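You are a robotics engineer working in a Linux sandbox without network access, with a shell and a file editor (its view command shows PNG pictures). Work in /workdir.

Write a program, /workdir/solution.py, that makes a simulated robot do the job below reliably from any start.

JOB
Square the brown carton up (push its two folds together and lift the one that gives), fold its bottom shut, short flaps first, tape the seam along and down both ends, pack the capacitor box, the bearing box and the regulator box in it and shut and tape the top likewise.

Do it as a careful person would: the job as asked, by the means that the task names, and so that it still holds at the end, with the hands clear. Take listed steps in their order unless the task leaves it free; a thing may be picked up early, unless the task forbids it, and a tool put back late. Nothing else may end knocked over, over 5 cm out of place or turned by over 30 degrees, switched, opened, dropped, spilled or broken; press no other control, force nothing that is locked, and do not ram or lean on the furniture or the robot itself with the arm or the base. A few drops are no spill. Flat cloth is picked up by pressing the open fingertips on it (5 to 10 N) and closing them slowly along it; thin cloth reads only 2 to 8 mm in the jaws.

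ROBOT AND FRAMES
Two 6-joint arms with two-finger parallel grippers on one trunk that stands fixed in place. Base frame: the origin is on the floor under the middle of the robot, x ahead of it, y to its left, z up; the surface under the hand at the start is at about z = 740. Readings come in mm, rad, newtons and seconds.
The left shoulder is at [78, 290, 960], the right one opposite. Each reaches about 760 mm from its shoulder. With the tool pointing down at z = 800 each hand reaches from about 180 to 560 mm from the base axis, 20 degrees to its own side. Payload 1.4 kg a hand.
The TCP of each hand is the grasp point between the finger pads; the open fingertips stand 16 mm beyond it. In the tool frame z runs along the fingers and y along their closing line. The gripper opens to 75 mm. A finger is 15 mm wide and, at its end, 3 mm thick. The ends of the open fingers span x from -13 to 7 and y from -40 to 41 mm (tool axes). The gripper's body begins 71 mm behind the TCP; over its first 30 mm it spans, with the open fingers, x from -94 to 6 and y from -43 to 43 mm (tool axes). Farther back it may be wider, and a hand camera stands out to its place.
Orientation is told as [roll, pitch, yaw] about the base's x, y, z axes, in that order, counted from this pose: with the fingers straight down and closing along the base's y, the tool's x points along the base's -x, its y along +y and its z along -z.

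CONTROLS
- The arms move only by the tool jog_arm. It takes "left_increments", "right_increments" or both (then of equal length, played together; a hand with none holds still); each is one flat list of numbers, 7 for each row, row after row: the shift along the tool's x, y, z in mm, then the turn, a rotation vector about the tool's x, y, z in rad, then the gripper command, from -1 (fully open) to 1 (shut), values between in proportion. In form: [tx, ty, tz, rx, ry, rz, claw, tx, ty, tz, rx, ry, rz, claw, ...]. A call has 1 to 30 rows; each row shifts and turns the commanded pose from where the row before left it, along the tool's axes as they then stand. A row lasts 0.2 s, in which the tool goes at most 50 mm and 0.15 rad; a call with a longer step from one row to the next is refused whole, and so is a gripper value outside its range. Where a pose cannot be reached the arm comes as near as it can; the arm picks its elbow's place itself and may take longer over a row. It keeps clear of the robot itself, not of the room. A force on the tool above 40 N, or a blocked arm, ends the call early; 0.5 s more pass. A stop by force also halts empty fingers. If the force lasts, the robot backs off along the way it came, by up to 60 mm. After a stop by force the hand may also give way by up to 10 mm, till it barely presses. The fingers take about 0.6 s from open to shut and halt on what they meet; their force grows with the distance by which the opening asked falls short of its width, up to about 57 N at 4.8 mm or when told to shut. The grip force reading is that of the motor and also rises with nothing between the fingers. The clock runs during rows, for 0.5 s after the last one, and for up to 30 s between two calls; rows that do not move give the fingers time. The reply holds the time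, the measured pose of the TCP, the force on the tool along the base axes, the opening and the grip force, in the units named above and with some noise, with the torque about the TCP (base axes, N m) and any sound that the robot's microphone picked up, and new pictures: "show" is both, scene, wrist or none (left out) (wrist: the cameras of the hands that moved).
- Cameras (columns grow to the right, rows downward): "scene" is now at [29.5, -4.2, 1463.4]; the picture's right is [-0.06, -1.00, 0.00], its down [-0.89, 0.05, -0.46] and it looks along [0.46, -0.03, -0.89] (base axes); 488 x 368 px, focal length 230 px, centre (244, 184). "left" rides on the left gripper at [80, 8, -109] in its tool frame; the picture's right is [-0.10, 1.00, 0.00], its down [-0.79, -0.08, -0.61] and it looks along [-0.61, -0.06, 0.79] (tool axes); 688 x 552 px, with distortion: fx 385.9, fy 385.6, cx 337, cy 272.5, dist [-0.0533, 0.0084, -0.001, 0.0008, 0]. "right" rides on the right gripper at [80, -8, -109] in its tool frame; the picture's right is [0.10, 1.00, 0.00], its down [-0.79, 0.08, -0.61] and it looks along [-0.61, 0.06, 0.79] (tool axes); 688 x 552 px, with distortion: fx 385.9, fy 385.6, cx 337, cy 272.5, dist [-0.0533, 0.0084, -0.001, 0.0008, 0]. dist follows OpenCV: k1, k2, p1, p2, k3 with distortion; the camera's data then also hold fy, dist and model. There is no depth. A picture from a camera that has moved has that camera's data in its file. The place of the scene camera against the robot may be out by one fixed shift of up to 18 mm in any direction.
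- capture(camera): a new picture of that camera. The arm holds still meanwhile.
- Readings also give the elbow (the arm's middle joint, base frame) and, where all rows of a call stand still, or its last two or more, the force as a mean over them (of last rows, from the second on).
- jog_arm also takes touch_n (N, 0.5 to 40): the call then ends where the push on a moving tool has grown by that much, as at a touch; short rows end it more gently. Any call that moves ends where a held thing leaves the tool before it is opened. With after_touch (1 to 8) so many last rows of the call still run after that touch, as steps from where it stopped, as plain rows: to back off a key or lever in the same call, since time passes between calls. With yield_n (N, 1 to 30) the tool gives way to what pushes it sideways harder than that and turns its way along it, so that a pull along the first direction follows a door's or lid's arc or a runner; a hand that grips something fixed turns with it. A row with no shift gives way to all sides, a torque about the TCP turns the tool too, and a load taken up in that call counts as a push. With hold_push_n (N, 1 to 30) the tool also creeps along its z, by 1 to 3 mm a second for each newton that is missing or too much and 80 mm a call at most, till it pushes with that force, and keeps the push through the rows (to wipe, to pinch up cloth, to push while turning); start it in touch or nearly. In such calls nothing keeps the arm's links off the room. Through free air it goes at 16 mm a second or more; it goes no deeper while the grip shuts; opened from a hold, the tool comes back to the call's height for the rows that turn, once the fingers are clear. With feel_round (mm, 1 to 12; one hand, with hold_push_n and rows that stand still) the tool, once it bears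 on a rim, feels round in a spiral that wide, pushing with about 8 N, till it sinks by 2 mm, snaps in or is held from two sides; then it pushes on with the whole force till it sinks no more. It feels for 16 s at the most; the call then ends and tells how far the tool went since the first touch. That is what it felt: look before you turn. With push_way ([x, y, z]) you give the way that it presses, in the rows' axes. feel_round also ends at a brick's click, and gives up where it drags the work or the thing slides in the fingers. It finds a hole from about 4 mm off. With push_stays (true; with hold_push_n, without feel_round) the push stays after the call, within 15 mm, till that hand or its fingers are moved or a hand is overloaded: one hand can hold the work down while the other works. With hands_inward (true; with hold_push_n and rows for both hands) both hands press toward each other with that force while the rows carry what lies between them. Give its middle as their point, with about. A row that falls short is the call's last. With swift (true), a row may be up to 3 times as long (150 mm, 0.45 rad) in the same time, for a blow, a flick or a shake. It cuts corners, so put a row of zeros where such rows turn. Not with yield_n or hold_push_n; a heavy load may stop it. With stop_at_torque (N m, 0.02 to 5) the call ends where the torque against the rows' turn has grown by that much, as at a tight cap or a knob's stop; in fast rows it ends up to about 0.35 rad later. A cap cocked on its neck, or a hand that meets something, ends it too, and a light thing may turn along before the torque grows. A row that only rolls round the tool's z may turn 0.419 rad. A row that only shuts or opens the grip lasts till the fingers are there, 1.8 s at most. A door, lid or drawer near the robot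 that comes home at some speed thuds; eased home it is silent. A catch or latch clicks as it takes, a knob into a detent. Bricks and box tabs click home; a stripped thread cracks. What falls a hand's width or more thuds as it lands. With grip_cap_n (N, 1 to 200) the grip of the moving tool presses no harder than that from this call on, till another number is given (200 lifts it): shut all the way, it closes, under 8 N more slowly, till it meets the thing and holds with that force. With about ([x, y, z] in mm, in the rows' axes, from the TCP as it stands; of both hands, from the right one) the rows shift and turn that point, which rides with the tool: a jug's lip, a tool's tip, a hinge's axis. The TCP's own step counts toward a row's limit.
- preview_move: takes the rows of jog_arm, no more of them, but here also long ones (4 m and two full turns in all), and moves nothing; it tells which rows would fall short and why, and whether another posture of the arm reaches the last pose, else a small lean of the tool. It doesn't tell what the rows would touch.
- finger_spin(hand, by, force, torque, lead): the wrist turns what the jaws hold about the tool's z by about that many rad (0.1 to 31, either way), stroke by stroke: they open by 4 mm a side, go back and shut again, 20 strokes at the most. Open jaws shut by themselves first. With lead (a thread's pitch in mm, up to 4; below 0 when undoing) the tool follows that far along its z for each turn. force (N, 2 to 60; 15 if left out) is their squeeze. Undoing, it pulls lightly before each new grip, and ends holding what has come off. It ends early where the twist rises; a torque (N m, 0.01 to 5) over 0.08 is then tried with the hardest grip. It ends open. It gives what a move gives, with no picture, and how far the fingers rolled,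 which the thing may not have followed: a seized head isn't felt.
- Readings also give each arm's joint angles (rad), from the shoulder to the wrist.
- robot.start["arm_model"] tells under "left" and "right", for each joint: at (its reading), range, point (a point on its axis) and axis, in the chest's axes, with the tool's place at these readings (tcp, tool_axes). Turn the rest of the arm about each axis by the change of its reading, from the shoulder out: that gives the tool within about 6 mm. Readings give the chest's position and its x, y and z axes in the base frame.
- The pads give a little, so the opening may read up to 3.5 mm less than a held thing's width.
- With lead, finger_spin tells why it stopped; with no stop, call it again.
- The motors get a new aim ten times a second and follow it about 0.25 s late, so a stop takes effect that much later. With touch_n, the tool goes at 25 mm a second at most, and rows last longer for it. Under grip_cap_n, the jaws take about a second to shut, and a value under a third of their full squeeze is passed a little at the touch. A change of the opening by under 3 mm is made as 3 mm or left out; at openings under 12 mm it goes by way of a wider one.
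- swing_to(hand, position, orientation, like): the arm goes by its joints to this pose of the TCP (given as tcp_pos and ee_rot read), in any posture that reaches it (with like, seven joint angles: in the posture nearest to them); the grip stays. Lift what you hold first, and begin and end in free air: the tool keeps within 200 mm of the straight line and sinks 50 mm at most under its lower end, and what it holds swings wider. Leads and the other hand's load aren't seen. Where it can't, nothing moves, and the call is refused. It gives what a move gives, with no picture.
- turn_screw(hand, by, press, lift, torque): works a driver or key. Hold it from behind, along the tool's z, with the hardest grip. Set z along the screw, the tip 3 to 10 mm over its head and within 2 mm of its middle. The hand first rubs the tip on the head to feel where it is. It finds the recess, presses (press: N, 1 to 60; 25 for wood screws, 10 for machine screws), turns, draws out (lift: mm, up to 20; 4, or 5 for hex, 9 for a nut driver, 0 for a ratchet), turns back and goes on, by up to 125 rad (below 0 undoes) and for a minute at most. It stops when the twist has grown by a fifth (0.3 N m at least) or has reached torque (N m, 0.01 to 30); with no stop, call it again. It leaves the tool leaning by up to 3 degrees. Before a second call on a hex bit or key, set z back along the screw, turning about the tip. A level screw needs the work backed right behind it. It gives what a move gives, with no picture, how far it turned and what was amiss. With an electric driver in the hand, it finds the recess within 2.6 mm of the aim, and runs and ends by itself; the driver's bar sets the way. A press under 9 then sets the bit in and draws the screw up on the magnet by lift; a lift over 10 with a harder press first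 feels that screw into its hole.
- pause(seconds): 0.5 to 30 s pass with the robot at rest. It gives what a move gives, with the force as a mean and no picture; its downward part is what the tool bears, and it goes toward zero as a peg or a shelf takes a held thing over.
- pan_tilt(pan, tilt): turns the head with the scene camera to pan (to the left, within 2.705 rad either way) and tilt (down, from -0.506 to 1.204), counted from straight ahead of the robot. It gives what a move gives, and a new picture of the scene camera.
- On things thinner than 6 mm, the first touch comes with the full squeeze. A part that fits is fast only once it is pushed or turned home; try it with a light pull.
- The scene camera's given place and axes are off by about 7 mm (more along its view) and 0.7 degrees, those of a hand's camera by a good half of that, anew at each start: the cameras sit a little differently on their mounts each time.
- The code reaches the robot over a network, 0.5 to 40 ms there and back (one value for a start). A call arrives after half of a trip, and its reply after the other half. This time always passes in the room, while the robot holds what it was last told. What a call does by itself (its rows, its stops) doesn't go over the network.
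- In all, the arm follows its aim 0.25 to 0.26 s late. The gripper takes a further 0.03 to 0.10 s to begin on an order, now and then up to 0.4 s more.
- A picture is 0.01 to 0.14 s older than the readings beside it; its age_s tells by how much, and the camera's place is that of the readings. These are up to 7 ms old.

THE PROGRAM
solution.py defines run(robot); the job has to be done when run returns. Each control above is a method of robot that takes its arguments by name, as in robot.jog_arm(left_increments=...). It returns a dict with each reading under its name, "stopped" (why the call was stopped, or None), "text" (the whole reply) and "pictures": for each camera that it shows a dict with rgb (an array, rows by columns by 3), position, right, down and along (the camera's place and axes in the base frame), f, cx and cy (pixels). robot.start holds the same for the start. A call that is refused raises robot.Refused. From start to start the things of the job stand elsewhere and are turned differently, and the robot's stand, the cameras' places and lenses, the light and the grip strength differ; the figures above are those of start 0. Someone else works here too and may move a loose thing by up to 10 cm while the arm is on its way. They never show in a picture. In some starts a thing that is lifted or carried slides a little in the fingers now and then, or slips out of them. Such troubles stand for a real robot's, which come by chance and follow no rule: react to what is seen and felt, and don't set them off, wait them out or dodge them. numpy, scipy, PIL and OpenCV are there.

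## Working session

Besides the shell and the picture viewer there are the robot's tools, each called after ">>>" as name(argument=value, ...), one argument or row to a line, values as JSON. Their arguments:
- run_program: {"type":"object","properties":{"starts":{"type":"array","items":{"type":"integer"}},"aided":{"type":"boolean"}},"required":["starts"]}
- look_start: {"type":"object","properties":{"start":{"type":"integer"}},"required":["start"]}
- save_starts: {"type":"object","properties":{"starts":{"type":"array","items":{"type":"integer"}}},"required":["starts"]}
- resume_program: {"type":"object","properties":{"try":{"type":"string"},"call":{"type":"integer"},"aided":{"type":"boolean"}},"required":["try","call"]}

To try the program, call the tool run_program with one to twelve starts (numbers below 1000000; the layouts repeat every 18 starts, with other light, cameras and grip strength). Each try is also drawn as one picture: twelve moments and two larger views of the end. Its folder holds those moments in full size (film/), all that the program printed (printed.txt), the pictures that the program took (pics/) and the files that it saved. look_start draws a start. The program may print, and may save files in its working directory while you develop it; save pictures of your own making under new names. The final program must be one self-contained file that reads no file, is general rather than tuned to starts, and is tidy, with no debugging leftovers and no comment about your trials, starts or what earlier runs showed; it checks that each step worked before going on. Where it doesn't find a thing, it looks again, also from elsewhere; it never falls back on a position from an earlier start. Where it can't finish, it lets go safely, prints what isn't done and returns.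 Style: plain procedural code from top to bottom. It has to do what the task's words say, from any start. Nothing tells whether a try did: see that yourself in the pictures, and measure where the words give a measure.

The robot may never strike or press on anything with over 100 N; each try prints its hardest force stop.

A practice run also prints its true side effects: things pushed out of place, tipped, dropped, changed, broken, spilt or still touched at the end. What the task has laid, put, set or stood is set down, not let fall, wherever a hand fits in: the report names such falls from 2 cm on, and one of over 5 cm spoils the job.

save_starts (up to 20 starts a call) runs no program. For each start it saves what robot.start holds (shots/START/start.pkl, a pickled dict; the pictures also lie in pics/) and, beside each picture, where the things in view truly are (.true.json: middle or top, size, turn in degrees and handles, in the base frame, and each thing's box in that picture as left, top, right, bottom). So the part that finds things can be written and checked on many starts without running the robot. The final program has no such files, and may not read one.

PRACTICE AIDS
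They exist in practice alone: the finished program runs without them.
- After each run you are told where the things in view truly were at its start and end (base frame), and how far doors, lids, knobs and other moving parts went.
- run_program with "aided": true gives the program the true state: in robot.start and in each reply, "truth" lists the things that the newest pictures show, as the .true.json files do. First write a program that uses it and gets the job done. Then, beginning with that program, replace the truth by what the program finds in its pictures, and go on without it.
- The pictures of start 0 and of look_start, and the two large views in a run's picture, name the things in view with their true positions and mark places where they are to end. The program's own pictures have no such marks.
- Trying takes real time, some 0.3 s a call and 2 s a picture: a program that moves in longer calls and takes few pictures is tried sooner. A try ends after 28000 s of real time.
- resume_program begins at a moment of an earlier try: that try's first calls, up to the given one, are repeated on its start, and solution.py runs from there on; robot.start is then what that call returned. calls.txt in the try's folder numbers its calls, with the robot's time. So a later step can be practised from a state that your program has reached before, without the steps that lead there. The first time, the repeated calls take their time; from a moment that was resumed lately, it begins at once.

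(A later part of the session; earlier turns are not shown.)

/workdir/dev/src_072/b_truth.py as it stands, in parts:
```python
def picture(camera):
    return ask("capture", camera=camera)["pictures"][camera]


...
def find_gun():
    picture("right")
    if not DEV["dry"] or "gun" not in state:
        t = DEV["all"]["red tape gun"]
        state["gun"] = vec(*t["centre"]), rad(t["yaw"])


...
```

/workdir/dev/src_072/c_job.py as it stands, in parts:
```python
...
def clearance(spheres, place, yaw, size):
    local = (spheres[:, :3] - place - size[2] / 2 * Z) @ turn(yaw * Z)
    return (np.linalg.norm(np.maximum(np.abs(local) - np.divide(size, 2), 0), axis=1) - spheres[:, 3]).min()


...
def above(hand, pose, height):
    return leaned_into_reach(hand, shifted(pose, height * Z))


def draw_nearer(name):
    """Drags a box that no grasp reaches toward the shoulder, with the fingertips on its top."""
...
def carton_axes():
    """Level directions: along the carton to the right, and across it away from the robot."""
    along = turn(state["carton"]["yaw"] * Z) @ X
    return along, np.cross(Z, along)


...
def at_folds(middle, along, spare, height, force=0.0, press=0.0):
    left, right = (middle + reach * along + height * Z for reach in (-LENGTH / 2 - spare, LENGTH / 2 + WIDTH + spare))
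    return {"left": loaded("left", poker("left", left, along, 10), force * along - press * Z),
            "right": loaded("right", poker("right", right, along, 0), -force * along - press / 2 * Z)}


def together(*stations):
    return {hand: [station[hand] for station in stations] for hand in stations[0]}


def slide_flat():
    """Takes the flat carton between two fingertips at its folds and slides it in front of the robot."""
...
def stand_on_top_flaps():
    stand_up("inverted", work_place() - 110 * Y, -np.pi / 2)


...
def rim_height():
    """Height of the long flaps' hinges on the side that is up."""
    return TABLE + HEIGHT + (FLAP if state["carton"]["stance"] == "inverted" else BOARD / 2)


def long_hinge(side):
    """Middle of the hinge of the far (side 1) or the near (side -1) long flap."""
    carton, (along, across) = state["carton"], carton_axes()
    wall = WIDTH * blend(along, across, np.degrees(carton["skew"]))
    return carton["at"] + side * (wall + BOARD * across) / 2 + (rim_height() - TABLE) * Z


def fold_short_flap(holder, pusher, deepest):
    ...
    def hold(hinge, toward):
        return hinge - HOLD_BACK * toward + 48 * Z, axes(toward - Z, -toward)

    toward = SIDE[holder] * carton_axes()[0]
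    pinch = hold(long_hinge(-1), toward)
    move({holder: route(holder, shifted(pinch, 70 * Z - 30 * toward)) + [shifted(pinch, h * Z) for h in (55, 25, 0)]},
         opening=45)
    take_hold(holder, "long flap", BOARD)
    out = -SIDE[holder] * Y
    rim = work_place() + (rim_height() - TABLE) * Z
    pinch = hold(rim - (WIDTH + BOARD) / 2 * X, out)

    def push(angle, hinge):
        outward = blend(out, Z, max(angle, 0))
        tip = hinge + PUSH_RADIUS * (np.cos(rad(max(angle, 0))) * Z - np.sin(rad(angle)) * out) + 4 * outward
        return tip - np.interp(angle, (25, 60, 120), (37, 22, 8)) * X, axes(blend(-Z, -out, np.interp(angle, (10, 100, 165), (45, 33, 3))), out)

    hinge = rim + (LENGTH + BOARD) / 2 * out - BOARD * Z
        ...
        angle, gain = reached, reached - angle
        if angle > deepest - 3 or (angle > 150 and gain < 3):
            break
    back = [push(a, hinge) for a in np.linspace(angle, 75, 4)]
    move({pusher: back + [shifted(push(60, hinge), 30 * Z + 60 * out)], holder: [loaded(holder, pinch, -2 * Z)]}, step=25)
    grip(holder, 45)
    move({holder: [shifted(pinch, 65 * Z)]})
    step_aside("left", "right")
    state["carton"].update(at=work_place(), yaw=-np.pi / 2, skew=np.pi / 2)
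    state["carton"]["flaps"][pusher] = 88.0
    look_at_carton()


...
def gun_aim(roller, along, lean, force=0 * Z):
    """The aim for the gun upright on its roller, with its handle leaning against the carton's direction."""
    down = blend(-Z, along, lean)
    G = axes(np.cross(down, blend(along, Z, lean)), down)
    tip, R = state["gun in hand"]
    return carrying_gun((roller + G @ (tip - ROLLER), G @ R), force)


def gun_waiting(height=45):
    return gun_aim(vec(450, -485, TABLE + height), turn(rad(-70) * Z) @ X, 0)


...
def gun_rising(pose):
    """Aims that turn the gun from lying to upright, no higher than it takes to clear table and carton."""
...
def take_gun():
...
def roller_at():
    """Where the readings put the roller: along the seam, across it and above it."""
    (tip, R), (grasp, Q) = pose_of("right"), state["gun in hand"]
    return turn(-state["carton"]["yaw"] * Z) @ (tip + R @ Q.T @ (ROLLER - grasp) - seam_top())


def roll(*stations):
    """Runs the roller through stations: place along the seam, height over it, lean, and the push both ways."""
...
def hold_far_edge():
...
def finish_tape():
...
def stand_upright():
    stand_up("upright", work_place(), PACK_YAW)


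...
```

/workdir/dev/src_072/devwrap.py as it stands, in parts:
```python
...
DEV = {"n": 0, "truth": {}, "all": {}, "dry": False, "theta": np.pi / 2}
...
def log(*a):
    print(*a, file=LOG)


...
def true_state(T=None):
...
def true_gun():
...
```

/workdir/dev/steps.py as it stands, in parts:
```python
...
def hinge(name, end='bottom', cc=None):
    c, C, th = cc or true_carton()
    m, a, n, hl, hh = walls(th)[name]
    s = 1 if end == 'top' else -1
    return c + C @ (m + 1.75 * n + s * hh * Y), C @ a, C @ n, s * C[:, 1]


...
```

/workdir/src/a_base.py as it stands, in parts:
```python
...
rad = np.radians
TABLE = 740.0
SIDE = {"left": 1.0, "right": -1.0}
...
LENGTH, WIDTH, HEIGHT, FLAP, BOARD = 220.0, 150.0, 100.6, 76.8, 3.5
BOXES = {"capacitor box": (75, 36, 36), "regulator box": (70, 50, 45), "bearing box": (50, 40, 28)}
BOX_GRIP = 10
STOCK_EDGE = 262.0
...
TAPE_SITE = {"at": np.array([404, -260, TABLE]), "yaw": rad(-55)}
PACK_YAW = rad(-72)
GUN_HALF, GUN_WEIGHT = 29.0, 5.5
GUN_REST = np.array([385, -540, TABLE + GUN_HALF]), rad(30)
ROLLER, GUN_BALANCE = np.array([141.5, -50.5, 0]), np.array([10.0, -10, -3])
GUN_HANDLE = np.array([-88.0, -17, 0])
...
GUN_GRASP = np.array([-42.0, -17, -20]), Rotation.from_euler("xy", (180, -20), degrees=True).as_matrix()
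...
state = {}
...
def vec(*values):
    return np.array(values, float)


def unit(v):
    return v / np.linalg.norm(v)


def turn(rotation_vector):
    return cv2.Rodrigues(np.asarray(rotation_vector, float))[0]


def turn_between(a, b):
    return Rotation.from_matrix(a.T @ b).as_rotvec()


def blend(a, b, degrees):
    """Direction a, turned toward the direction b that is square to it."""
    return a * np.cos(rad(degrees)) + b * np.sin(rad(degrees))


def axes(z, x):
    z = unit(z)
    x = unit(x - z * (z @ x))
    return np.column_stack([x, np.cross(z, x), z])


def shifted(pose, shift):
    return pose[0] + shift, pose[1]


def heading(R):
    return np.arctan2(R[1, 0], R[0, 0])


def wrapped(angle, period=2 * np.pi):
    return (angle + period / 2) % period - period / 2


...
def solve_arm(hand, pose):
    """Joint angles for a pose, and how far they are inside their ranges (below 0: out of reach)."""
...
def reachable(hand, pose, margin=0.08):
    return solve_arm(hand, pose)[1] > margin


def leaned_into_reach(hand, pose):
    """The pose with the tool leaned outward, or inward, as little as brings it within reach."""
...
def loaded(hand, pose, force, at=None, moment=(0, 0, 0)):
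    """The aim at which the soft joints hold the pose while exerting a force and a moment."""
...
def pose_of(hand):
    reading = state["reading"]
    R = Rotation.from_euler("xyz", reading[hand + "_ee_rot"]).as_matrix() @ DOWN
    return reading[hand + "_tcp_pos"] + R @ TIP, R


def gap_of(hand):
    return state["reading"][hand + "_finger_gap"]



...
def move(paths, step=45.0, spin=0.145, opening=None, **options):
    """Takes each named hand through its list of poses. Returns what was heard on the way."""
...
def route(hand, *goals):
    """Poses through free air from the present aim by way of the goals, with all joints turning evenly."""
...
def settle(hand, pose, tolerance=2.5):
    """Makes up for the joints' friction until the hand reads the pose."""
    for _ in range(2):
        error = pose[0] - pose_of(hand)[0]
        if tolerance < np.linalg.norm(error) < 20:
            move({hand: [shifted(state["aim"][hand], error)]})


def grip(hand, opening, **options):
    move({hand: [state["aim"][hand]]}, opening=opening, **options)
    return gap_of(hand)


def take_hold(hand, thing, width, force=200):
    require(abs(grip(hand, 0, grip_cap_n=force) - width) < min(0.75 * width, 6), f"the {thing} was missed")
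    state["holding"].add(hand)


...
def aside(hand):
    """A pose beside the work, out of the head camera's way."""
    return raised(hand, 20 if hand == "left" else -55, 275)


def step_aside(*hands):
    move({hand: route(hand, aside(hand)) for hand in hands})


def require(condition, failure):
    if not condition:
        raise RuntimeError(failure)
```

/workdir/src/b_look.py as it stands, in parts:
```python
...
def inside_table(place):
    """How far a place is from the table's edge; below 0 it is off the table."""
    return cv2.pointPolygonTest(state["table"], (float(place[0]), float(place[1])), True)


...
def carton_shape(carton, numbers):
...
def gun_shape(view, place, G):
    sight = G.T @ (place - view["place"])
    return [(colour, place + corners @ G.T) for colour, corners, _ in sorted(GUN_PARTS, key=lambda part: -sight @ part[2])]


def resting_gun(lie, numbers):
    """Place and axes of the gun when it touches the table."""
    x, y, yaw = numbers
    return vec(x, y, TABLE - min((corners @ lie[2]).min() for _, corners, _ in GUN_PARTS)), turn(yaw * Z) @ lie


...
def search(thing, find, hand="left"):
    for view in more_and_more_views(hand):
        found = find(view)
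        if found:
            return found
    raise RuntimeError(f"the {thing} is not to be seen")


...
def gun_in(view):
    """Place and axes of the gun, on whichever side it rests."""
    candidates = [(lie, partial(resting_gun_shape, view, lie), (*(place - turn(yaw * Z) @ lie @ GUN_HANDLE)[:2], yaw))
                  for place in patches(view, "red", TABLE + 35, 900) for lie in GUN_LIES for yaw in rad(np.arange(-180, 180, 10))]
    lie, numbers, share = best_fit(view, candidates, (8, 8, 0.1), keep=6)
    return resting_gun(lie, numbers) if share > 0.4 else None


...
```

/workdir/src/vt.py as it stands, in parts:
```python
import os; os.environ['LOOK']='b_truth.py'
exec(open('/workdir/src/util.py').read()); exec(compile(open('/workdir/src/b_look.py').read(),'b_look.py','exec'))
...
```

View /workdir/pics/s.png

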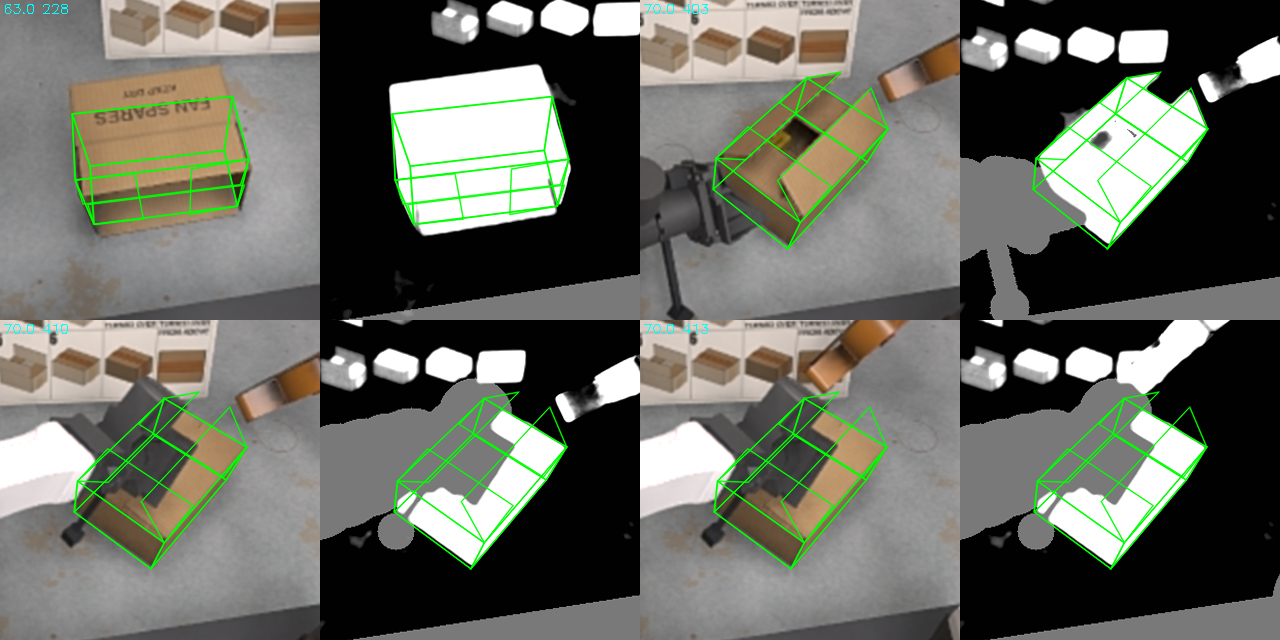

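```bash
cd /workdir/src; ./sub b_look.py <<'E'
skew=numbers[3]) if share > 0.5 else None
===>
skew=numbers[3]) if share > 0.3 else None
=====
def locate_gun():
    state["gun"] = search("tape gun", gun_in, "right")
===>
def locate_gun():
    state["gun"] = search("tape gun", gun_in, "right")


def gun_offset():
    """How far from its expected place the camera of the hand over it sees the gun."""
    seen = gun_in(look("right"))
    require(seen, "the tape gun was moved")
    offset = (seen[0] - state["gun"][0] + (seen[1] - state["gun"][1]) @ GUN_HANDLE * 0.6) * (1, 1, 0)
    require(np.linalg.norm(offset) < 30 and np.linalg.norm(seen[1] - state["gun"][1]) < 0.5, "the tape gun was moved")
    return offset
=====
    view = look("scene")
    calibrate_head_camera(view)
===>
    calibrate_head_camera(look("scene"))
E
./sub a_base.py <<'E'
        lost = {hand for hand in state["holding"] if gap_of(hand) < 1}
        state["holding"] -= lost
        require(not lost, "what was held slipped out of the fingers")
===>
        lost = {hand for hand in state["holding"] if gap_of(hand) < 1}
        state["holding"] -= lost
        require(lost.isdisjoint(rows), "what was held slipped out of the fingers")
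=====
FAR_CREASE_SITE = 
===>
WORK_PLACE = np.array([365, -20, TABLE])
TURNING_SITE = {"at": np.array([435, -70, TABLE]), "yaw": rad(-90)}
FAR_CREASE_SITE = 
=====


def cut_into_rows(
===>

def cut_into_rows(
E
sed -i 's/work_place() - 110/WORK_PLACE - 110/; s/= work_place() +/= WORK_PLACE +/; s/at=work_place()/at=WORK_PLACE/; s/"upright", work_place()/"upright", WORK_PLACE/' c_job.py
./sub c_job.py <<'E'
def box_grasp(name):
...
    choices = []
===>
def carton_walls():
    """Place, direction and size of each wall of the standing carton, as high as its flaps rise."""
    carton, (along, across) = state["carton"], carton_axes()
    height = rim_height() - TABLE + FLAP * np.cos(rad(min(carton["flaps"].values())))
    return [(carton["at"] + side * offset / 2, carton["yaw"], (*size, height)) for side in (1, -1)
            for offset, size in ((LENGTH * along, (BOARD, WIDTH)), (WIDTH * across, (LENGTH, BOARD)))
            if carton["stance"] != "lying"]


def box_grasp(name):
    """The most upright grasp that is within reach and clear of the other things: pose and span, or None."""
    place, yaw, size = state["boxes"][name]
    obstacles = carton_walls() + [box for other, box in state["boxes"].items() if other != name]
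    choices = []
=====
            room = min([clearance(spheres, *state["boxes"][other], BOXES[other])
                        for other in state["boxes"] if other != name] + [12])
===>
            room = min([clearance(spheres, *obstacle) for obstacle in obstacles] + [12])
=====
    top = state["boxes"][name][0] + BOXES[name][2] * Z
===>
    top = state["boxes"][name][0] + state["boxes"][name][2] * Z
=====
    state["boxes"][name] = state["boxes"][name][0] - 80 * out, state["boxes"][name][1]
...
    choices = []
    for yaw in rad(np.arange(0, 360, 15)):
===>
    step_aside("left")
    locate_boxes()


def take_box(name):
    """Picks a box up with the left hand and notes the grasp in the box's own frame."""
    for _ in range(3):
        if not box_grasp(name):
            draw_nearer(name)
    grasp, expected = box_grasp(name), state["boxes"][name][0]
    require(grasp, f"the {name} cannot be reached")
    move({"left": route("left", above("left", grasp[0], 100), above("left", grasp[0], 55))}, opening=75)
    seen = box_in(look("left"), name, expected[2])
    require(seen and np.linalg.norm(seen[0] - expected) < 30, f"the {name} was moved")
    state["boxes"][name] = seen
    pose, span = box_grasp(name) or grasp
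    move({"left": route("left", above("left", pose, 45)) + [pose]}, step=25, opening=span + 25)
    settle("left", pose, 4)
    take_hold("left", name, span, BOX_GRIP)
    note("held", name)
    place, yaw, size = state["boxes"].pop(name)
    state["handled"].add(name)
    state["box in hand"] = name, size, turn(-yaw * Z) @ (pose_of("left")[0] - place), turn(-yaw * Z) @ pose[1]
    move({"left": [above("left", pose_of("left"), 80)]})


def release_box(spare):
    grip("left", min(75, gap_of("left") + spare), grip_cap_n=200)
    state["handled"].discard(state.pop("box in hand")[0])


def stock_place():
    """A free place on the table to the left of the work."""
    def merit(place):
        room = min([np.linalg.norm(place - box[0]) for box in state["boxes"].values()] + [105])
        return room + 3 * min(inside_table(place), 45)

    return max((vec(x, y, TABLE) for x in range(280, 510, 10) for y in np.arange(STOCK_EDGE + 20, 420, 10)), key=merit)


def stock_box():
    """Sets the box in the hand down where it is out of the way and can be taken from straight above."""
    name, size, tip, R = state["box in hand"]
    place, now = stock_place(), solve_arm("left", state["aim"]["left"])[0]
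    choices = []
    for yaw in rad(np.arange(0, 360, 15)):
=====
    grip("left", min(75, gap_of("left") + 22), grip_cap_n=200)
...
# ---------------------------------------------------------------- opening the carton
===>
    release_box(22)
    move({"left": [above("left", pose, 80)]})
    state["boxes"][name] = place, yaw, size


def boxes_in_the_way():
    locate_boxes()
    return [name for name, (place, _, _) in sorted(state["boxes"].items(), key=lambda item: -item[1][0][1])
            if place[1] < STOCK_EDGE or np.hypot(place[0] - 60, place[1] - 300) > 470]


def clear_work_place():
    for name in boxes_in_the_way():
        take_box(name)
        stock_box()
    step_aside("left")
    require(not boxes_in_the_way(), "a box is still in the way")


# ---------------------------------------------------------------- opening the carton
=====
def work_place():
...
def poker(
===>
def poker(
=====
    look_at_carton()
    middle, (along, _) = 
===>
    middle, (along, _) = 
=====
    move(together(at_folds(middle, along, 16, 22)))
===>
    move(together(at_folds(middle, along, 16, 22)))
    confirm_carton()
=====
    slide_flat()
    along, stop
===>
    look_at_carton()
    if state["carton"]["skew"] > rad(40):
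        return
    slide_flat()
    along, stop
=====
    state["carton"].update(stance="lying", skew=rad(62))
===>

=====
    carton, (along, across) = state["carton"], carton_axes()
    wall = WIDTH * blend(along, Z, np.degrees(carton["skew"]))
===>
    look_at_carton("lying", stance)
    carton, (along, across) = state["carton"], carton_axes()
    if carton["stance"] == stance:
        return
    wall = WIDTH * blend(along, Z, np.degrees(carton["skew"]))
=====
    move({"right": [(start, R)]}, step=20)
===>
    confirm_carton()
    move({"right": [(start, R)]}, step=20)
=====
    carton.update(stance=stance, at=goal, yaw=yaw, flaps=dict.fromkeys(carton["flaps"], 0.0))
...
# ---------------------------------------------------------------- flaps
===>
    look_at_carton("lying", stance)
    require(carton["stance"] == stance, "the carton does not stand")


def slide_carton(site):
    """Takes the standing carton between two fingertips on its end walls and slides it to a site."""
    look_at_carton()
    carton = state["carton"]

    def station(way, force, spare=0, rise=0):
        along = turn((carton["yaw"] + way * (site["yaw"] - carton["yaw"])) * Z) @ X
        middle = carton["at"] + way * (site["at"] - carton["at"]) + (rim_height() - TABLE - 35 + rise) * Z
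        return {hand: loaded(hand, poker(hand, middle - side * (LENGTH / 2 + BOARD + spare) * along, along, side * 32),
                             side * force * along) for hand, side in SIDE.items()}

    move({hand: route(hand, station(0, 0, 45, 70)[hand], pose) for hand, pose in station(0, 0, 25).items()}, opening=0)
    confirm_carton()
    move(together(station(0, 0), station(0, 7)), step=10)
    move(together(*(station(way, 7) for way in (0.25, 0.5, 0.75, 1)), station(1, 0), station(1, 0, 25)), step=20, spin=0.1)
    move({hand: route(hand, pose, aside(hand)) for hand, pose in station(1, 0, 45, 70).items()})
    look_at_carton()
    require(carton_near(site, 25), "the carton did not come along")


def carton_near(site, limit):
    carton = state["carton"]
    return np.linalg.norm(carton["at"] - site["at"]) < limit and abs(carton["yaw"] - site["yaw"]) < limit / 150


# ---------------------------------------------------------------- flaps
=====
    toward = SIDE[holder] * carton_axes()[0]
...
    take_hold(holder, "long flap", BOARD)
===>
    look_at_carton()
    toward = SIDE[holder] * carton_axes()[0]
    pinch = hold(long_hinge(-1), toward)
    move({holder: route(holder, shifted(pinch, 70 * Z - 30 * toward)) + [shifted(pinch, 55 * Z)]}, opening=45)
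    confirm_carton()
    move({holder: [pinch]}, step=28)
    take_hold(holder, "long flap", BOARD)
=====
    state["carton"]["flaps"][pusher] = 88.0
...
    def pinch(angle, depth=19, radius=61):
===>
    require(angle > deepest - 45, f"the {pusher} short flap did not fold")
    state["carton"]["flaps"][pusher] = 88.0


def crease_long_flap(name):
    """Pinches the left end of a long flap, slides the carton to the taping place and rolls the flap over its hinge."""
    look_at_carton()
    carton, side = state["carton"], 1 if name == "far" else -1

    def pinch(angle, depth=19, radius=61):
=====
    picture("left")
    move({"left": [pinch(0)]}, step=20)
===>
    confirm_carton()
    move({"left": [pinch(0)]}, step=20)
=====
    note("rolled", np.degrees(turn_between(pinch(82)[1], pose_of("left")[1])))
===>
    note("rolled", np.degrees(turn_between(pinch(82)[1], pose_of("left")[1])))
    require(np.linalg.norm(turn_between(pinch(82)[1], pose_of("left")[1])) < rad(25), f"the {name} long flap did not fold")
=====
    carton["flaps"]["far" if side > 0 else "near"] = 43.0
...
def carrying_gun(
===>
    carton["flaps"][name] = 43.0


# ---------------------------------------------------------------- the tape gun

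def gun_grasp(place, yaw):
    return place + turn(yaw * Z) @ GUN_GRASP[0], turn(yaw * Z) @ GUN_GRASP[1]


def gun_near(place, yaw):
    return np.linalg.norm((state["gun"][0] - place)[:2]) < 22 and abs(wrapped(heading(state["gun"][1]) - yaw)) < rad(10)


def lead_gun(path):
    """Takes the resting gun by its handle at the first pose, leads it through the others and lets go."""
    move({"right": route("right", above("right", path[0], 130)) + [above("right", path[0], 75)]}, opening=70)
    offset = gun_offset()
    path = [shifted(pose, 0.5 * offset) for pose in path]
    move({"right": [shifted(path[0], 40 * Z), path[0]]}, step=20)
    take_hold("right", "tape gun's handle", 27)
    move({"right": [loaded("right", pose, 3 * Z) for pose in path] + path[-1:]}, step=20, spin=0.1)
    grip("right", 70)
    move({"right": [leaned_into_reach("right", shifted(path[-1], height * Z - 40 * path[-1][1][:, 2])) for height in (10, 80)]})
    step_aside("right")


def shift_gun(goal, goal_yaw):
    """Slides the gun to a place, and turns it as far toward a direction as the wrist allows."""
    place, G = state["gun"]
    choices = []
    for way, share in itertools.product((1, -1), np.linspace(0, 1, 9)):
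        path = []
        for t in np.linspace(0, 1, 6):
            swing = turn(t * share * wrapped(goal_yaw - heading(G)) * Z)
            tip = place + t * (goal - place) * (1, 1, 0) + swing @ G @ GUN_HANDLE - 10 * Z
            out = (tip - (60, -300, 0)) * (1, 1, 0)
            pointing = blend(-Z, unit(out), np.interp(np.linalg.norm(out), (420, 600), (0, 45)))
            path.append((tip, axes(pointing, way * swing @ G @ X * (1, 1, 0))))
        choices.append((all(reachable("right", pose, 0.06) for pose in path), share, path))
    lead_gun(max(choices, key=lambda choice: choice[:2])[2])


def roll_gun_over():
    """Rolls the gun about its handle, away from the carton, till it settles on its next side."""
    place, G = state["gun"]
    handle, axis, path = place + G @ GUN_HANDLE, unit(G @ X * (1, 1, 0)), []
    for angle in rad(np.linspace(0, 72, 7)):
        origin, rolled = resting_gun(turn(angle * axis) @ G, (0, 0, 0))
        R = turn(angle * axis) @ axes(-Z, -axis)
        path.append((vec(*handle[:2], (origin + rolled @ GUN_HANDLE)[2]) + 10 * R[:, 2], R))
    lead_gun(path)


def bring_gun(site):
    """Gets the gun to lie right side up at a site."""
    for _ in range(9):
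        locate_gun()
        goal = site if state["gun"][1][2, 2] > 0.9 else GUN_ROLLING_SITE
        if not gun_near(*goal):
            shift_gun(*goal)
        elif goal is site:
            return
        else:
            roll_gun_over()
    raise RuntimeError("the tape gun does not come to its place")


def carrying_gun(
=====
    find_gun()
    state.setdefault("gun home", state["gun"])
...
def seam_top():
===>
    if "right" in state["holding"]:
        return
    bring_gun(GUN_REST)
    pose = gun_grasp(state["gun"][0], heading(state["gun"][1]))
    move({"right": route("right", shifted(pose, 100 * Z)) + [shifted(pose, 70 * Z)]}, opening=60)
    pose = shifted(pose, 0.7 * gun_offset())
    move({"right": [shifted(pose, 55 * Z), pose]}, step=20)
    settle("right", pose)
    take_hold("right", "tape gun's handle", 23)
    state["gun in hand"] = GUN_GRASP
    note("gun held")
    move({"right": [carrying_gun(shifted(pose, 10 * Z))] + gun_rising(pose)}, step=30)


def rest_gun():
    if "right" in state["holding"]:
        pose = gun_grasp(*GUN_REST)
        state["gun in hand"] = GUN_GRASP
        move({"right": gun_rising(pose)[::-1]}, step=30)
        move({"right": [carrying_gun(shifted(pose, 20 * Z)), pose]}, step=12)
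        grip("right", 60)
        del state["gun in hand"]
        move({"right": [shifted(pose, 100 * Z)]})
        step_aside("right")
    bring_gun(GUN_REST)


def return_gun():
    bring_gun(state["gun home"])


# ---------------------------------------------------------------- taping

def seam_top():
=====
def press_flaps():
...
    state["steering"] = 0.0
===>
def press_flaps():
    """Comes down astride both long flaps with the open left hand and holds them shut."""
    carton, (along, across) = state["carton"], carton_axes()
    spot, R = seam_top() - 40 * along, axes(along - Z, -along)
    move({"left": route("left", (spot - 90 * along + 100 * Z, R)) + [(spot + 70 * Z, R)]}, opening=75)
    confirm_carton()
    shape = carton_shape(carton, (*carton["at"][:2], carton["yaw"], carton["skew"]))
    seen = displacement(look("left"), shape, spot + 50 * Z)
    note("press shift", seen[0] @ across, np.degrees(turn_between(np.eye(3), seen[1])), seen[2])
    spot += seen[0] @ across * across
    for height, force, opening in ((66, 0, 75), (46, 0, 75), (38, 2, 60), (24, 5, 50), (0, 13, 50)):
        move({"left": [loaded("left", (spot + height * Z, R), -force * Z)]}, step=12, opening=opening)
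    note("pressed", turn(-carton["yaw"] * Z) @ (pose_of("left")[0] - spot))
    require(abs(pose_of("left")[0][2] - spot[2]) < 20, "the long flaps did not shut")
    carton["flaps"].update(near=90.0, far=90.0)


def sight_gun():
    """Measures in one picture where the carton is and how the gun sits in the fingers."""
    view, (tip, R) = look("scene"), pose_of("right")
    G = R @ state["gun in hand"][1].T
    shift, twist, share = displacement(view, gun_shape(view, tip - G @ GUN_GRASP[0], G), tip)
    require(share > 0.25, "the tape gun is not seen in the hand")
    G = twist @ G
    state["gun in hand"] = GUN_GRASP[0] - G.T @ shift, G.T @ R
    state["carton"].update(carton_in(view) or {})
    note("sighted", share)


def start_tape():
    (along, _), top = carton_axes(), seam_top()
    move({"right": [gun_waiting(top[2] - TABLE), gun_aim(top + 160 * along + 5 * Z, along, -8)]})
    sight_gun()
    state["steering"] = 0.0
=====
    roll((150, -55, -10, 0, 0), (135, -55, -10, 0, 0), (124, -55, -10, -5, 0))
    require("rip" in roll(
===>
    heard = roll((150, -55, -10, 0, 0), (135, -55, -10, 0, 0), (124, -55, -10, -5, 0))
    require("rip" in heard + roll(
=====
(35, 12, 0, -1, 10))
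    picture("left")
===>
(35, 12, 0, -1, 10))
=====
    level = roller_at()[2]
===>
    look("scene")
    level = roller_at()[2]
=====
def leave_tape():
...
def in_carton(
===>
def withdraw_gun():
    (along, _), top = carton_axes(), seam_top()
    if roller_at()[1] > -100:
        move({"right": [gun_aim(top + max(roller_at()[0], 0) * along + 60 * Z, along, 10), gun_waiting(top[2] + 60 - TABLE)]})
    move({"right": [gun_waiting()]})


def tape_seam():
    """Holds the long flaps shut and runs the tape up the far end, along the seam and down the near end."""
    look_at_carton()
    if not carton_near(TAPE_SITE, 25):
        step_aside("left")
        rest_gun()
        slide_carton(TAPE_SITE)
    take_gun()
    press_flaps()
    start_tape()
    hold_far_edge()
    finish_tape()
    withdraw_gun()
    now = pose_of("left")
    move({"left": [now, shifted(now, 50 * Z - 30 * carton_axes()[0])]})
    step_aside("left")
    look_at_carton()


# ---------------------------------------------------------------- turning over and packing

def lay_on_side():
    """Takes the carton between its end walls and lays it down with its opening toward the robot."""
    carton = state["carton"]
    look_at_carton()

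    def station(angle, force, spare=0.0, lift=0.0):
        C = turn(carton["yaw"] * Z) @ turn(-rad(angle) * X)
        height = (FLAP + HEIGHT / 2) * np.cos(rad(angle)) + (WIDTH / 2 + BOARD) * np.sin(rad(angle)) + lift
        aims = {}
        for hand, lean, twist in (("left", 24, 0), ("right", 42, np.pi / 2)):
            inward, forward = SIDE[hand] * C @ X, C @ blend(Y, -Z, 21)
            R = axes(blend(inward, forward, lean), forward - inward) @ turn(twist * Z)
            aims[hand] = loaded(hand, (carton["at"] + height * Z - (LENGTH / 2 + BOARD + spare) * inward, R), force * inward)
        return aims

    state["opening"].update(left=56, right=0)
    move({hand: route(hand, above(hand, pose, 90), pose) for hand, pose in station(0, 0, 25).items()})
    confirm_carton()
    move(together(station(0, 0), station(0, 10)), step=10)
    note("squeezed")
    move(together(*(station(angle, 10, lift=22) for angle in (0, 15, 30, 45))), step=20, spin=0.1)
    note("half")
    move(together(*(station(angle, 10, lift=15) for angle in (60, 75, 88))), step=20, spin=0.1)
    note("turned")
    move(together(station(90, 8, lift=-8), station(90, 0, lift=-3), station(90, 0, 30)), step=12)
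    move({hand: route(hand, above(hand, pose, 120), aside(hand)) for hand, pose in station(90, 0, 35).items()})
    carton.update(stance="lying", floor=True, flaps=dict.fromkeys(carton["flaps"], 0.0))


def in_carton(
=====
    level = take_box(name)[0][2]
===>
    look_at_carton()
    take_box(name)
    level = state["box in hand"][2][2]
=====
    picture("left")
    move({"left": [in_carton(0, level + 130)
===>
    confirm_carton()
    move({"left": [in_carton(0, level + 130)
=====
    picture("left")
    move({"left": [shifted(state["aim"]["left"], -47 * Z)]}, step=9)
===>
    move({"left": [shifted(state["aim"]["left"], -47 * Z)]}, step=9)
=====
    grip("left", gap_of("left") + 9, grip_cap_n=200)
===>
    release_box(9)
=====
    picture("left")
    step_aside("left")
    state["packed"].append(name)
...
    state.update(aim={hand: pose_of(hand) for hand in SIDE}, opening={hand: 75.0 for hand in SIDE}, packed=[], holding=set())
===>
    look("left")
    step_aside("left")
    state["packed"].append(name)


# ---------------------------------------------------------------- the job

def shutting(side):
    return [(f"fold the left short flap of the {side}", fold_short_flap, "right", "left", 182),
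            (f"fold the right short flap of the {side}", fold_short_flap, "left", "right", 182),
            (f"take the tape gun for the {side}", take_gun),
            (f"fold the far long flap of the {side}", crease_long_flap, "far"),
            (f"fold the near long flap of the {side}", crease_long_flap, "near"),
            (f"tape the {side}", tape_seam),
            (f"lay the tape gun down after the {side}", rest_gun),
            (f"slide the carton back after the {side}", slide_carton, TURNING_SITE)]


STEPS = [("find the things", survey),
         ("clear the work place", clear_work_place),
         ("square the carton up", square_up),
         ("stand the carton bottom up", stand_up, "inverted", WORK_PLACE - 110 * Y, -np.pi / 2),
         ("lock the carton square with a short flap", fold_short_flap, "left", "right", 130),
         *shutting("bottom"),
         ("lay the carton on its side", lay_on_side),
         ("stand the carton upright", stand_up, "upright", WORK_PLACE, PACK_YAW),
         ("pack the capacitor box", pack_box, "capacitor box", 1),
         ("pack the bearing box", pack_box, "bearing box", -1),
         ("pack the regulator box", pack_box, "regulator box", 0),
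         *shutting("top"),
         ("put the tape gun back", return_gun)]


def let_go():
    """Takes the load off the arms and draws them clear. A box is set down; the tape gun stays in the hand."""
    for hand, thing in (("right", "gun in hand"), ("left", "box in hand")):
        pose = pose_of(hand)
        if gap_of(hand) < 1 or thing not in state:
            state.pop(thing, None)
            state["holding"].discard(hand)
            move({hand: [pose]})
            grip(hand, min(75, gap_of(hand) + 12), grip_cap_n=200)
            move({hand: [above(hand, shifted(pose, -30 * pose[1][:, 2]), 50)]})
        elif hand == "right":
            move({hand: [carrying_gun(pose), carrying_gun(shifted(pose, 50 * Z))]})
            withdraw_gun()
            continue
        else:
            move({hand: [above(hand, pose, TABLE + 230 - pose[0][2])]})
            step_aside(hand)
            stock_box()
        step_aside(hand)


def attempt(step, *arguments):
    for left in reversed(range(3)):
        try:
            return step(*arguments)
        except RuntimeError as trouble:
            note("!!", trouble)
            if not left or not any(word in str(trouble) for word in ("slipped", "missed", "moved", "in the way")):
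                raise
            let_go()


def begin(robot):
    state.clear()
    state.update(robot=robot, reading={name: value for name, value in robot.start.items() if name != "pictures"})
    state.update(aim={hand: pose_of(hand) for hand in SIDE}, opening={hand: 75.0 for hand in SIDE}, holding=set())
    state.update(head=None, mounts={}, white={}, packed=[], handled=set())
    state["bare table"] = vec(*itertools.product(range(280, 570, 10), range(-620, 330, 10), [TABLE]))
    state["carton"] = dict(stance="lying", yaw=-np.pi / 2, skew=rad(2), floor=False,
                           flaps=dict.fromkeys(("near", "far", "left", "right"), 0.0))
E
./sub a_base.py <<'E'
ROLLER, GUN_BALANCE
===>
GUN_ROLLING_SITE = np.array([420, -500, TABLE + GUN_HALF]), rad(-29)
ROLLER, GUN_BALANCE
=====
min(0.75 * width, 6)
===>
min(0.75 * width, 8)
E
./sub devwrap.py <<'E'
def true_grasp():
...
def note(*a):
===>
def wrap(name, after):
    f = globals()[name]
    def g(*a, **k):
        r = f(*a, **k)
        if not DEV["dry"] and DEV["truth"]:
            try: after(r, *a, **k)
            except Exception as e: log("  (log failed)", name, repr(e))
        return r
    globals()[name] = g


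def _carton(r, view, *st):
    T = true_state()
    if not r or not T: return log("  v carton", DEV["n"], r and "no truth")
    e = np.r_[(r["at"] - T["at"])[:2], np.degrees([r["yaw"] - T["yaw"], r["skew"] - T["skew"]])]
    if np.hypot(*e[:2]) > 8 or abs(e[2]) > 3 or abs(e[3]) > 7: log("  v carton", DEV["n"], r["stance"], e.round())


def _box(r, view, name, floor=0):
    t = DEV["truth"].get(name)
    if not r: return log("  v", name, DEV["n"], "unseen")
    if t:
        e = np.r_[(r[0] - t["centre"])[:2], np.degrees(wrapped(r[1] - rad(t["yaw"]), np.pi))]
        DEV["was"] = vec(*t["centre"])
        if np.hypot(*e[:2]) > 9 or abs(e[2]) > 8 or tuple(r[2]) != BOXES[name]: log("  v", name, DEV["n"], "f%.0f" % view["f"], e.round(), r[2])


def _gun(r, view):
    t = DEV["truth"].get("red tape gun")
    if not r: return log("  v gun", DEV["n"], "unseen")
    if t:
        e = np.r_[r[0] - t["centre"], np.degrees(wrapped(heading(r[1]) - rad(t["yaw"])))]
        if np.linalg.norm(e[:3]) > 13 or abs(e[3]) > 6: log("  v gun", DEV["n"], "f%.0f" % view["f"], e.round(), r[1][2].round(1), t["centre"], t["yaw"], t.get("tilt"))


wrap("carton_in", _carton); wrap("box_in", _box); wrap("gun_in", _gun)


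def note(*a):
    if not DEV["dry"] and a and str(a[0])[:2] in ("F ", "sp") and a[0] != "spread":
        return
=====
        if a and a[0] == "roll":
===>
        if a and a[0] in ("roll", "sighted"):
=====
    log(" ", DEV["n"], *a, *more)
===>
    if a and a[0] == "held" and T:
        more = [(T[a[1]]["centre"] - DEV["was"]).round()]
    if a and a[0] == "gun held" and T:
        g = true_gun(); more = [(g[1].T @ (pose_of("right")[0] - g[0]) - GUN_GRASP[0]).round()]
    log(" ", DEV["n"], *[round(x, 2) if isinstance(x, float) else x for x in a], *more)
=====
                    first = [i for i, st in enumerate(STEPS) if st.__name__ == extra[0]][extra[1]]
===>
                    first = [st[0] for st in STEPS].index(extra)
=====
STEPS[i].__name__ if
===>
STEPS[i][0] if
=====
(name, sum(s.__name__ == name for s in STEPS[:i]))
===>
name
=====
attempt(STEPS[i])
===>
attempt(*STEPS[i])
E
./sub dry.py <<'E'
if 'def true_state' in
...
DEV['dry']=True
===>
DEV['dry']=True
def look(*a): return {'place':vec(30,0,1463)}
def calibrate_head_camera(v): pass
def find_table(v): state['table']=np.float32([[(260,-700)],[(710,-700)],[(710,340)],[(260,340)]])
def carton_in(v,*s): return None
def look_at_carton(*s):
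    c=state['carton']
    if 'at' not in c: c.update(true_state(DEV['all']))
    fr=sys._getframe(1); L=fr.f_locals
    if fr.f_code.co_name=='square_up' and 'along' in L: c['skew']=rad(62)
    if fr.f_code.co_name=='stand_up' and 'along' in L: c.update(stance=L['stance'],at=L['goal'],yaw=L['yaw'])
    if fr.f_code.co_name=='slide_carton' and 'station' in L: c.update(L['site'])
def confirm_carton(): pass
def box_in(v,n,*a): return state['boxes'].get(n)
def locate_boxes():
    if 'boxes' not in state: state['boxes']={n:(vec(*DEV['all'][n]['centre'][:2],TABLE),rad(DEV['all'][n]['yaw']),BOXES[n]) for n in BOXES}
def locate_gun(): state.setdefault('gun',(vec(450,-600,769),turn(rad(8)*Z)))
def gun_offset(): return 0*Z
_shift=shift_gun
def shift_gun(p,y): _shift(p,y); state['gun']=p,turn(y*Z)
def displacement(*a): return 0*Z,np.eye(3),1
=====
DEV['step'] in('take_gun','rest_gun','return_gun','leave_tape','crease_far_flap')
===>
DEV['step'][:4]!='tape'
E
sed -i 's/b_truth.py/b_look.py/' mk util.py; sed -i "s/os.environ\['LOOK'\]='b_truth.py'//; s/; exec(compile(open('.workdir.src.b_look.py').*$/; DEV['quiet']=1/" vt.py; rm b_truth.py; V=1 ./mk
```

```text
attempt:1351 TypeError("'str' object is not callable")
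dry end 0 calls 0 s {}
```

```bash
cd /workdir/src; sed -i 's/attempt(\*STEPS\[i\])/attempt(*STEPS[i][1:])/' devwrap.py; ./mk
```

```text
clear the work place/lyi {'leaf': (7, 4, 'left')}
square the carton up/lyi {'table': (-13, 30, 'left')}
stand the carton bottom up/lyi {'pole': (-2, 33, 'right')}
fold the near long flap of the bottom/inv {'pole': (35, 147, 'left')}
tape the bottom/inv {'pole': (24, 179, 'right')}
lay the tape gun down after the bottom/inv {'guncarton': (30, 193, 'right')}
slide the carton back after the bottom/inv {'reach': (3, 200, 'right[-0.2  0.8  1.1  1.5  1.1 -0.9]')}
lay the carton on its side/inv {'leaf': (15, 207, 'right')}
stand the carton upright/lyi {'pole': (15, 210, 'right')}
fold the near long flap of the top/upr {'pole': (34, 348, 'left')}
tape the top/upr {'pole': (23, 376, 'right')}
slide the carton back after the top/upr {'reach': (4, 397, 'right[-0.2  1.   1.   1.5  1.1 -0.9]')}
dry end 406 calls 715 s 
```

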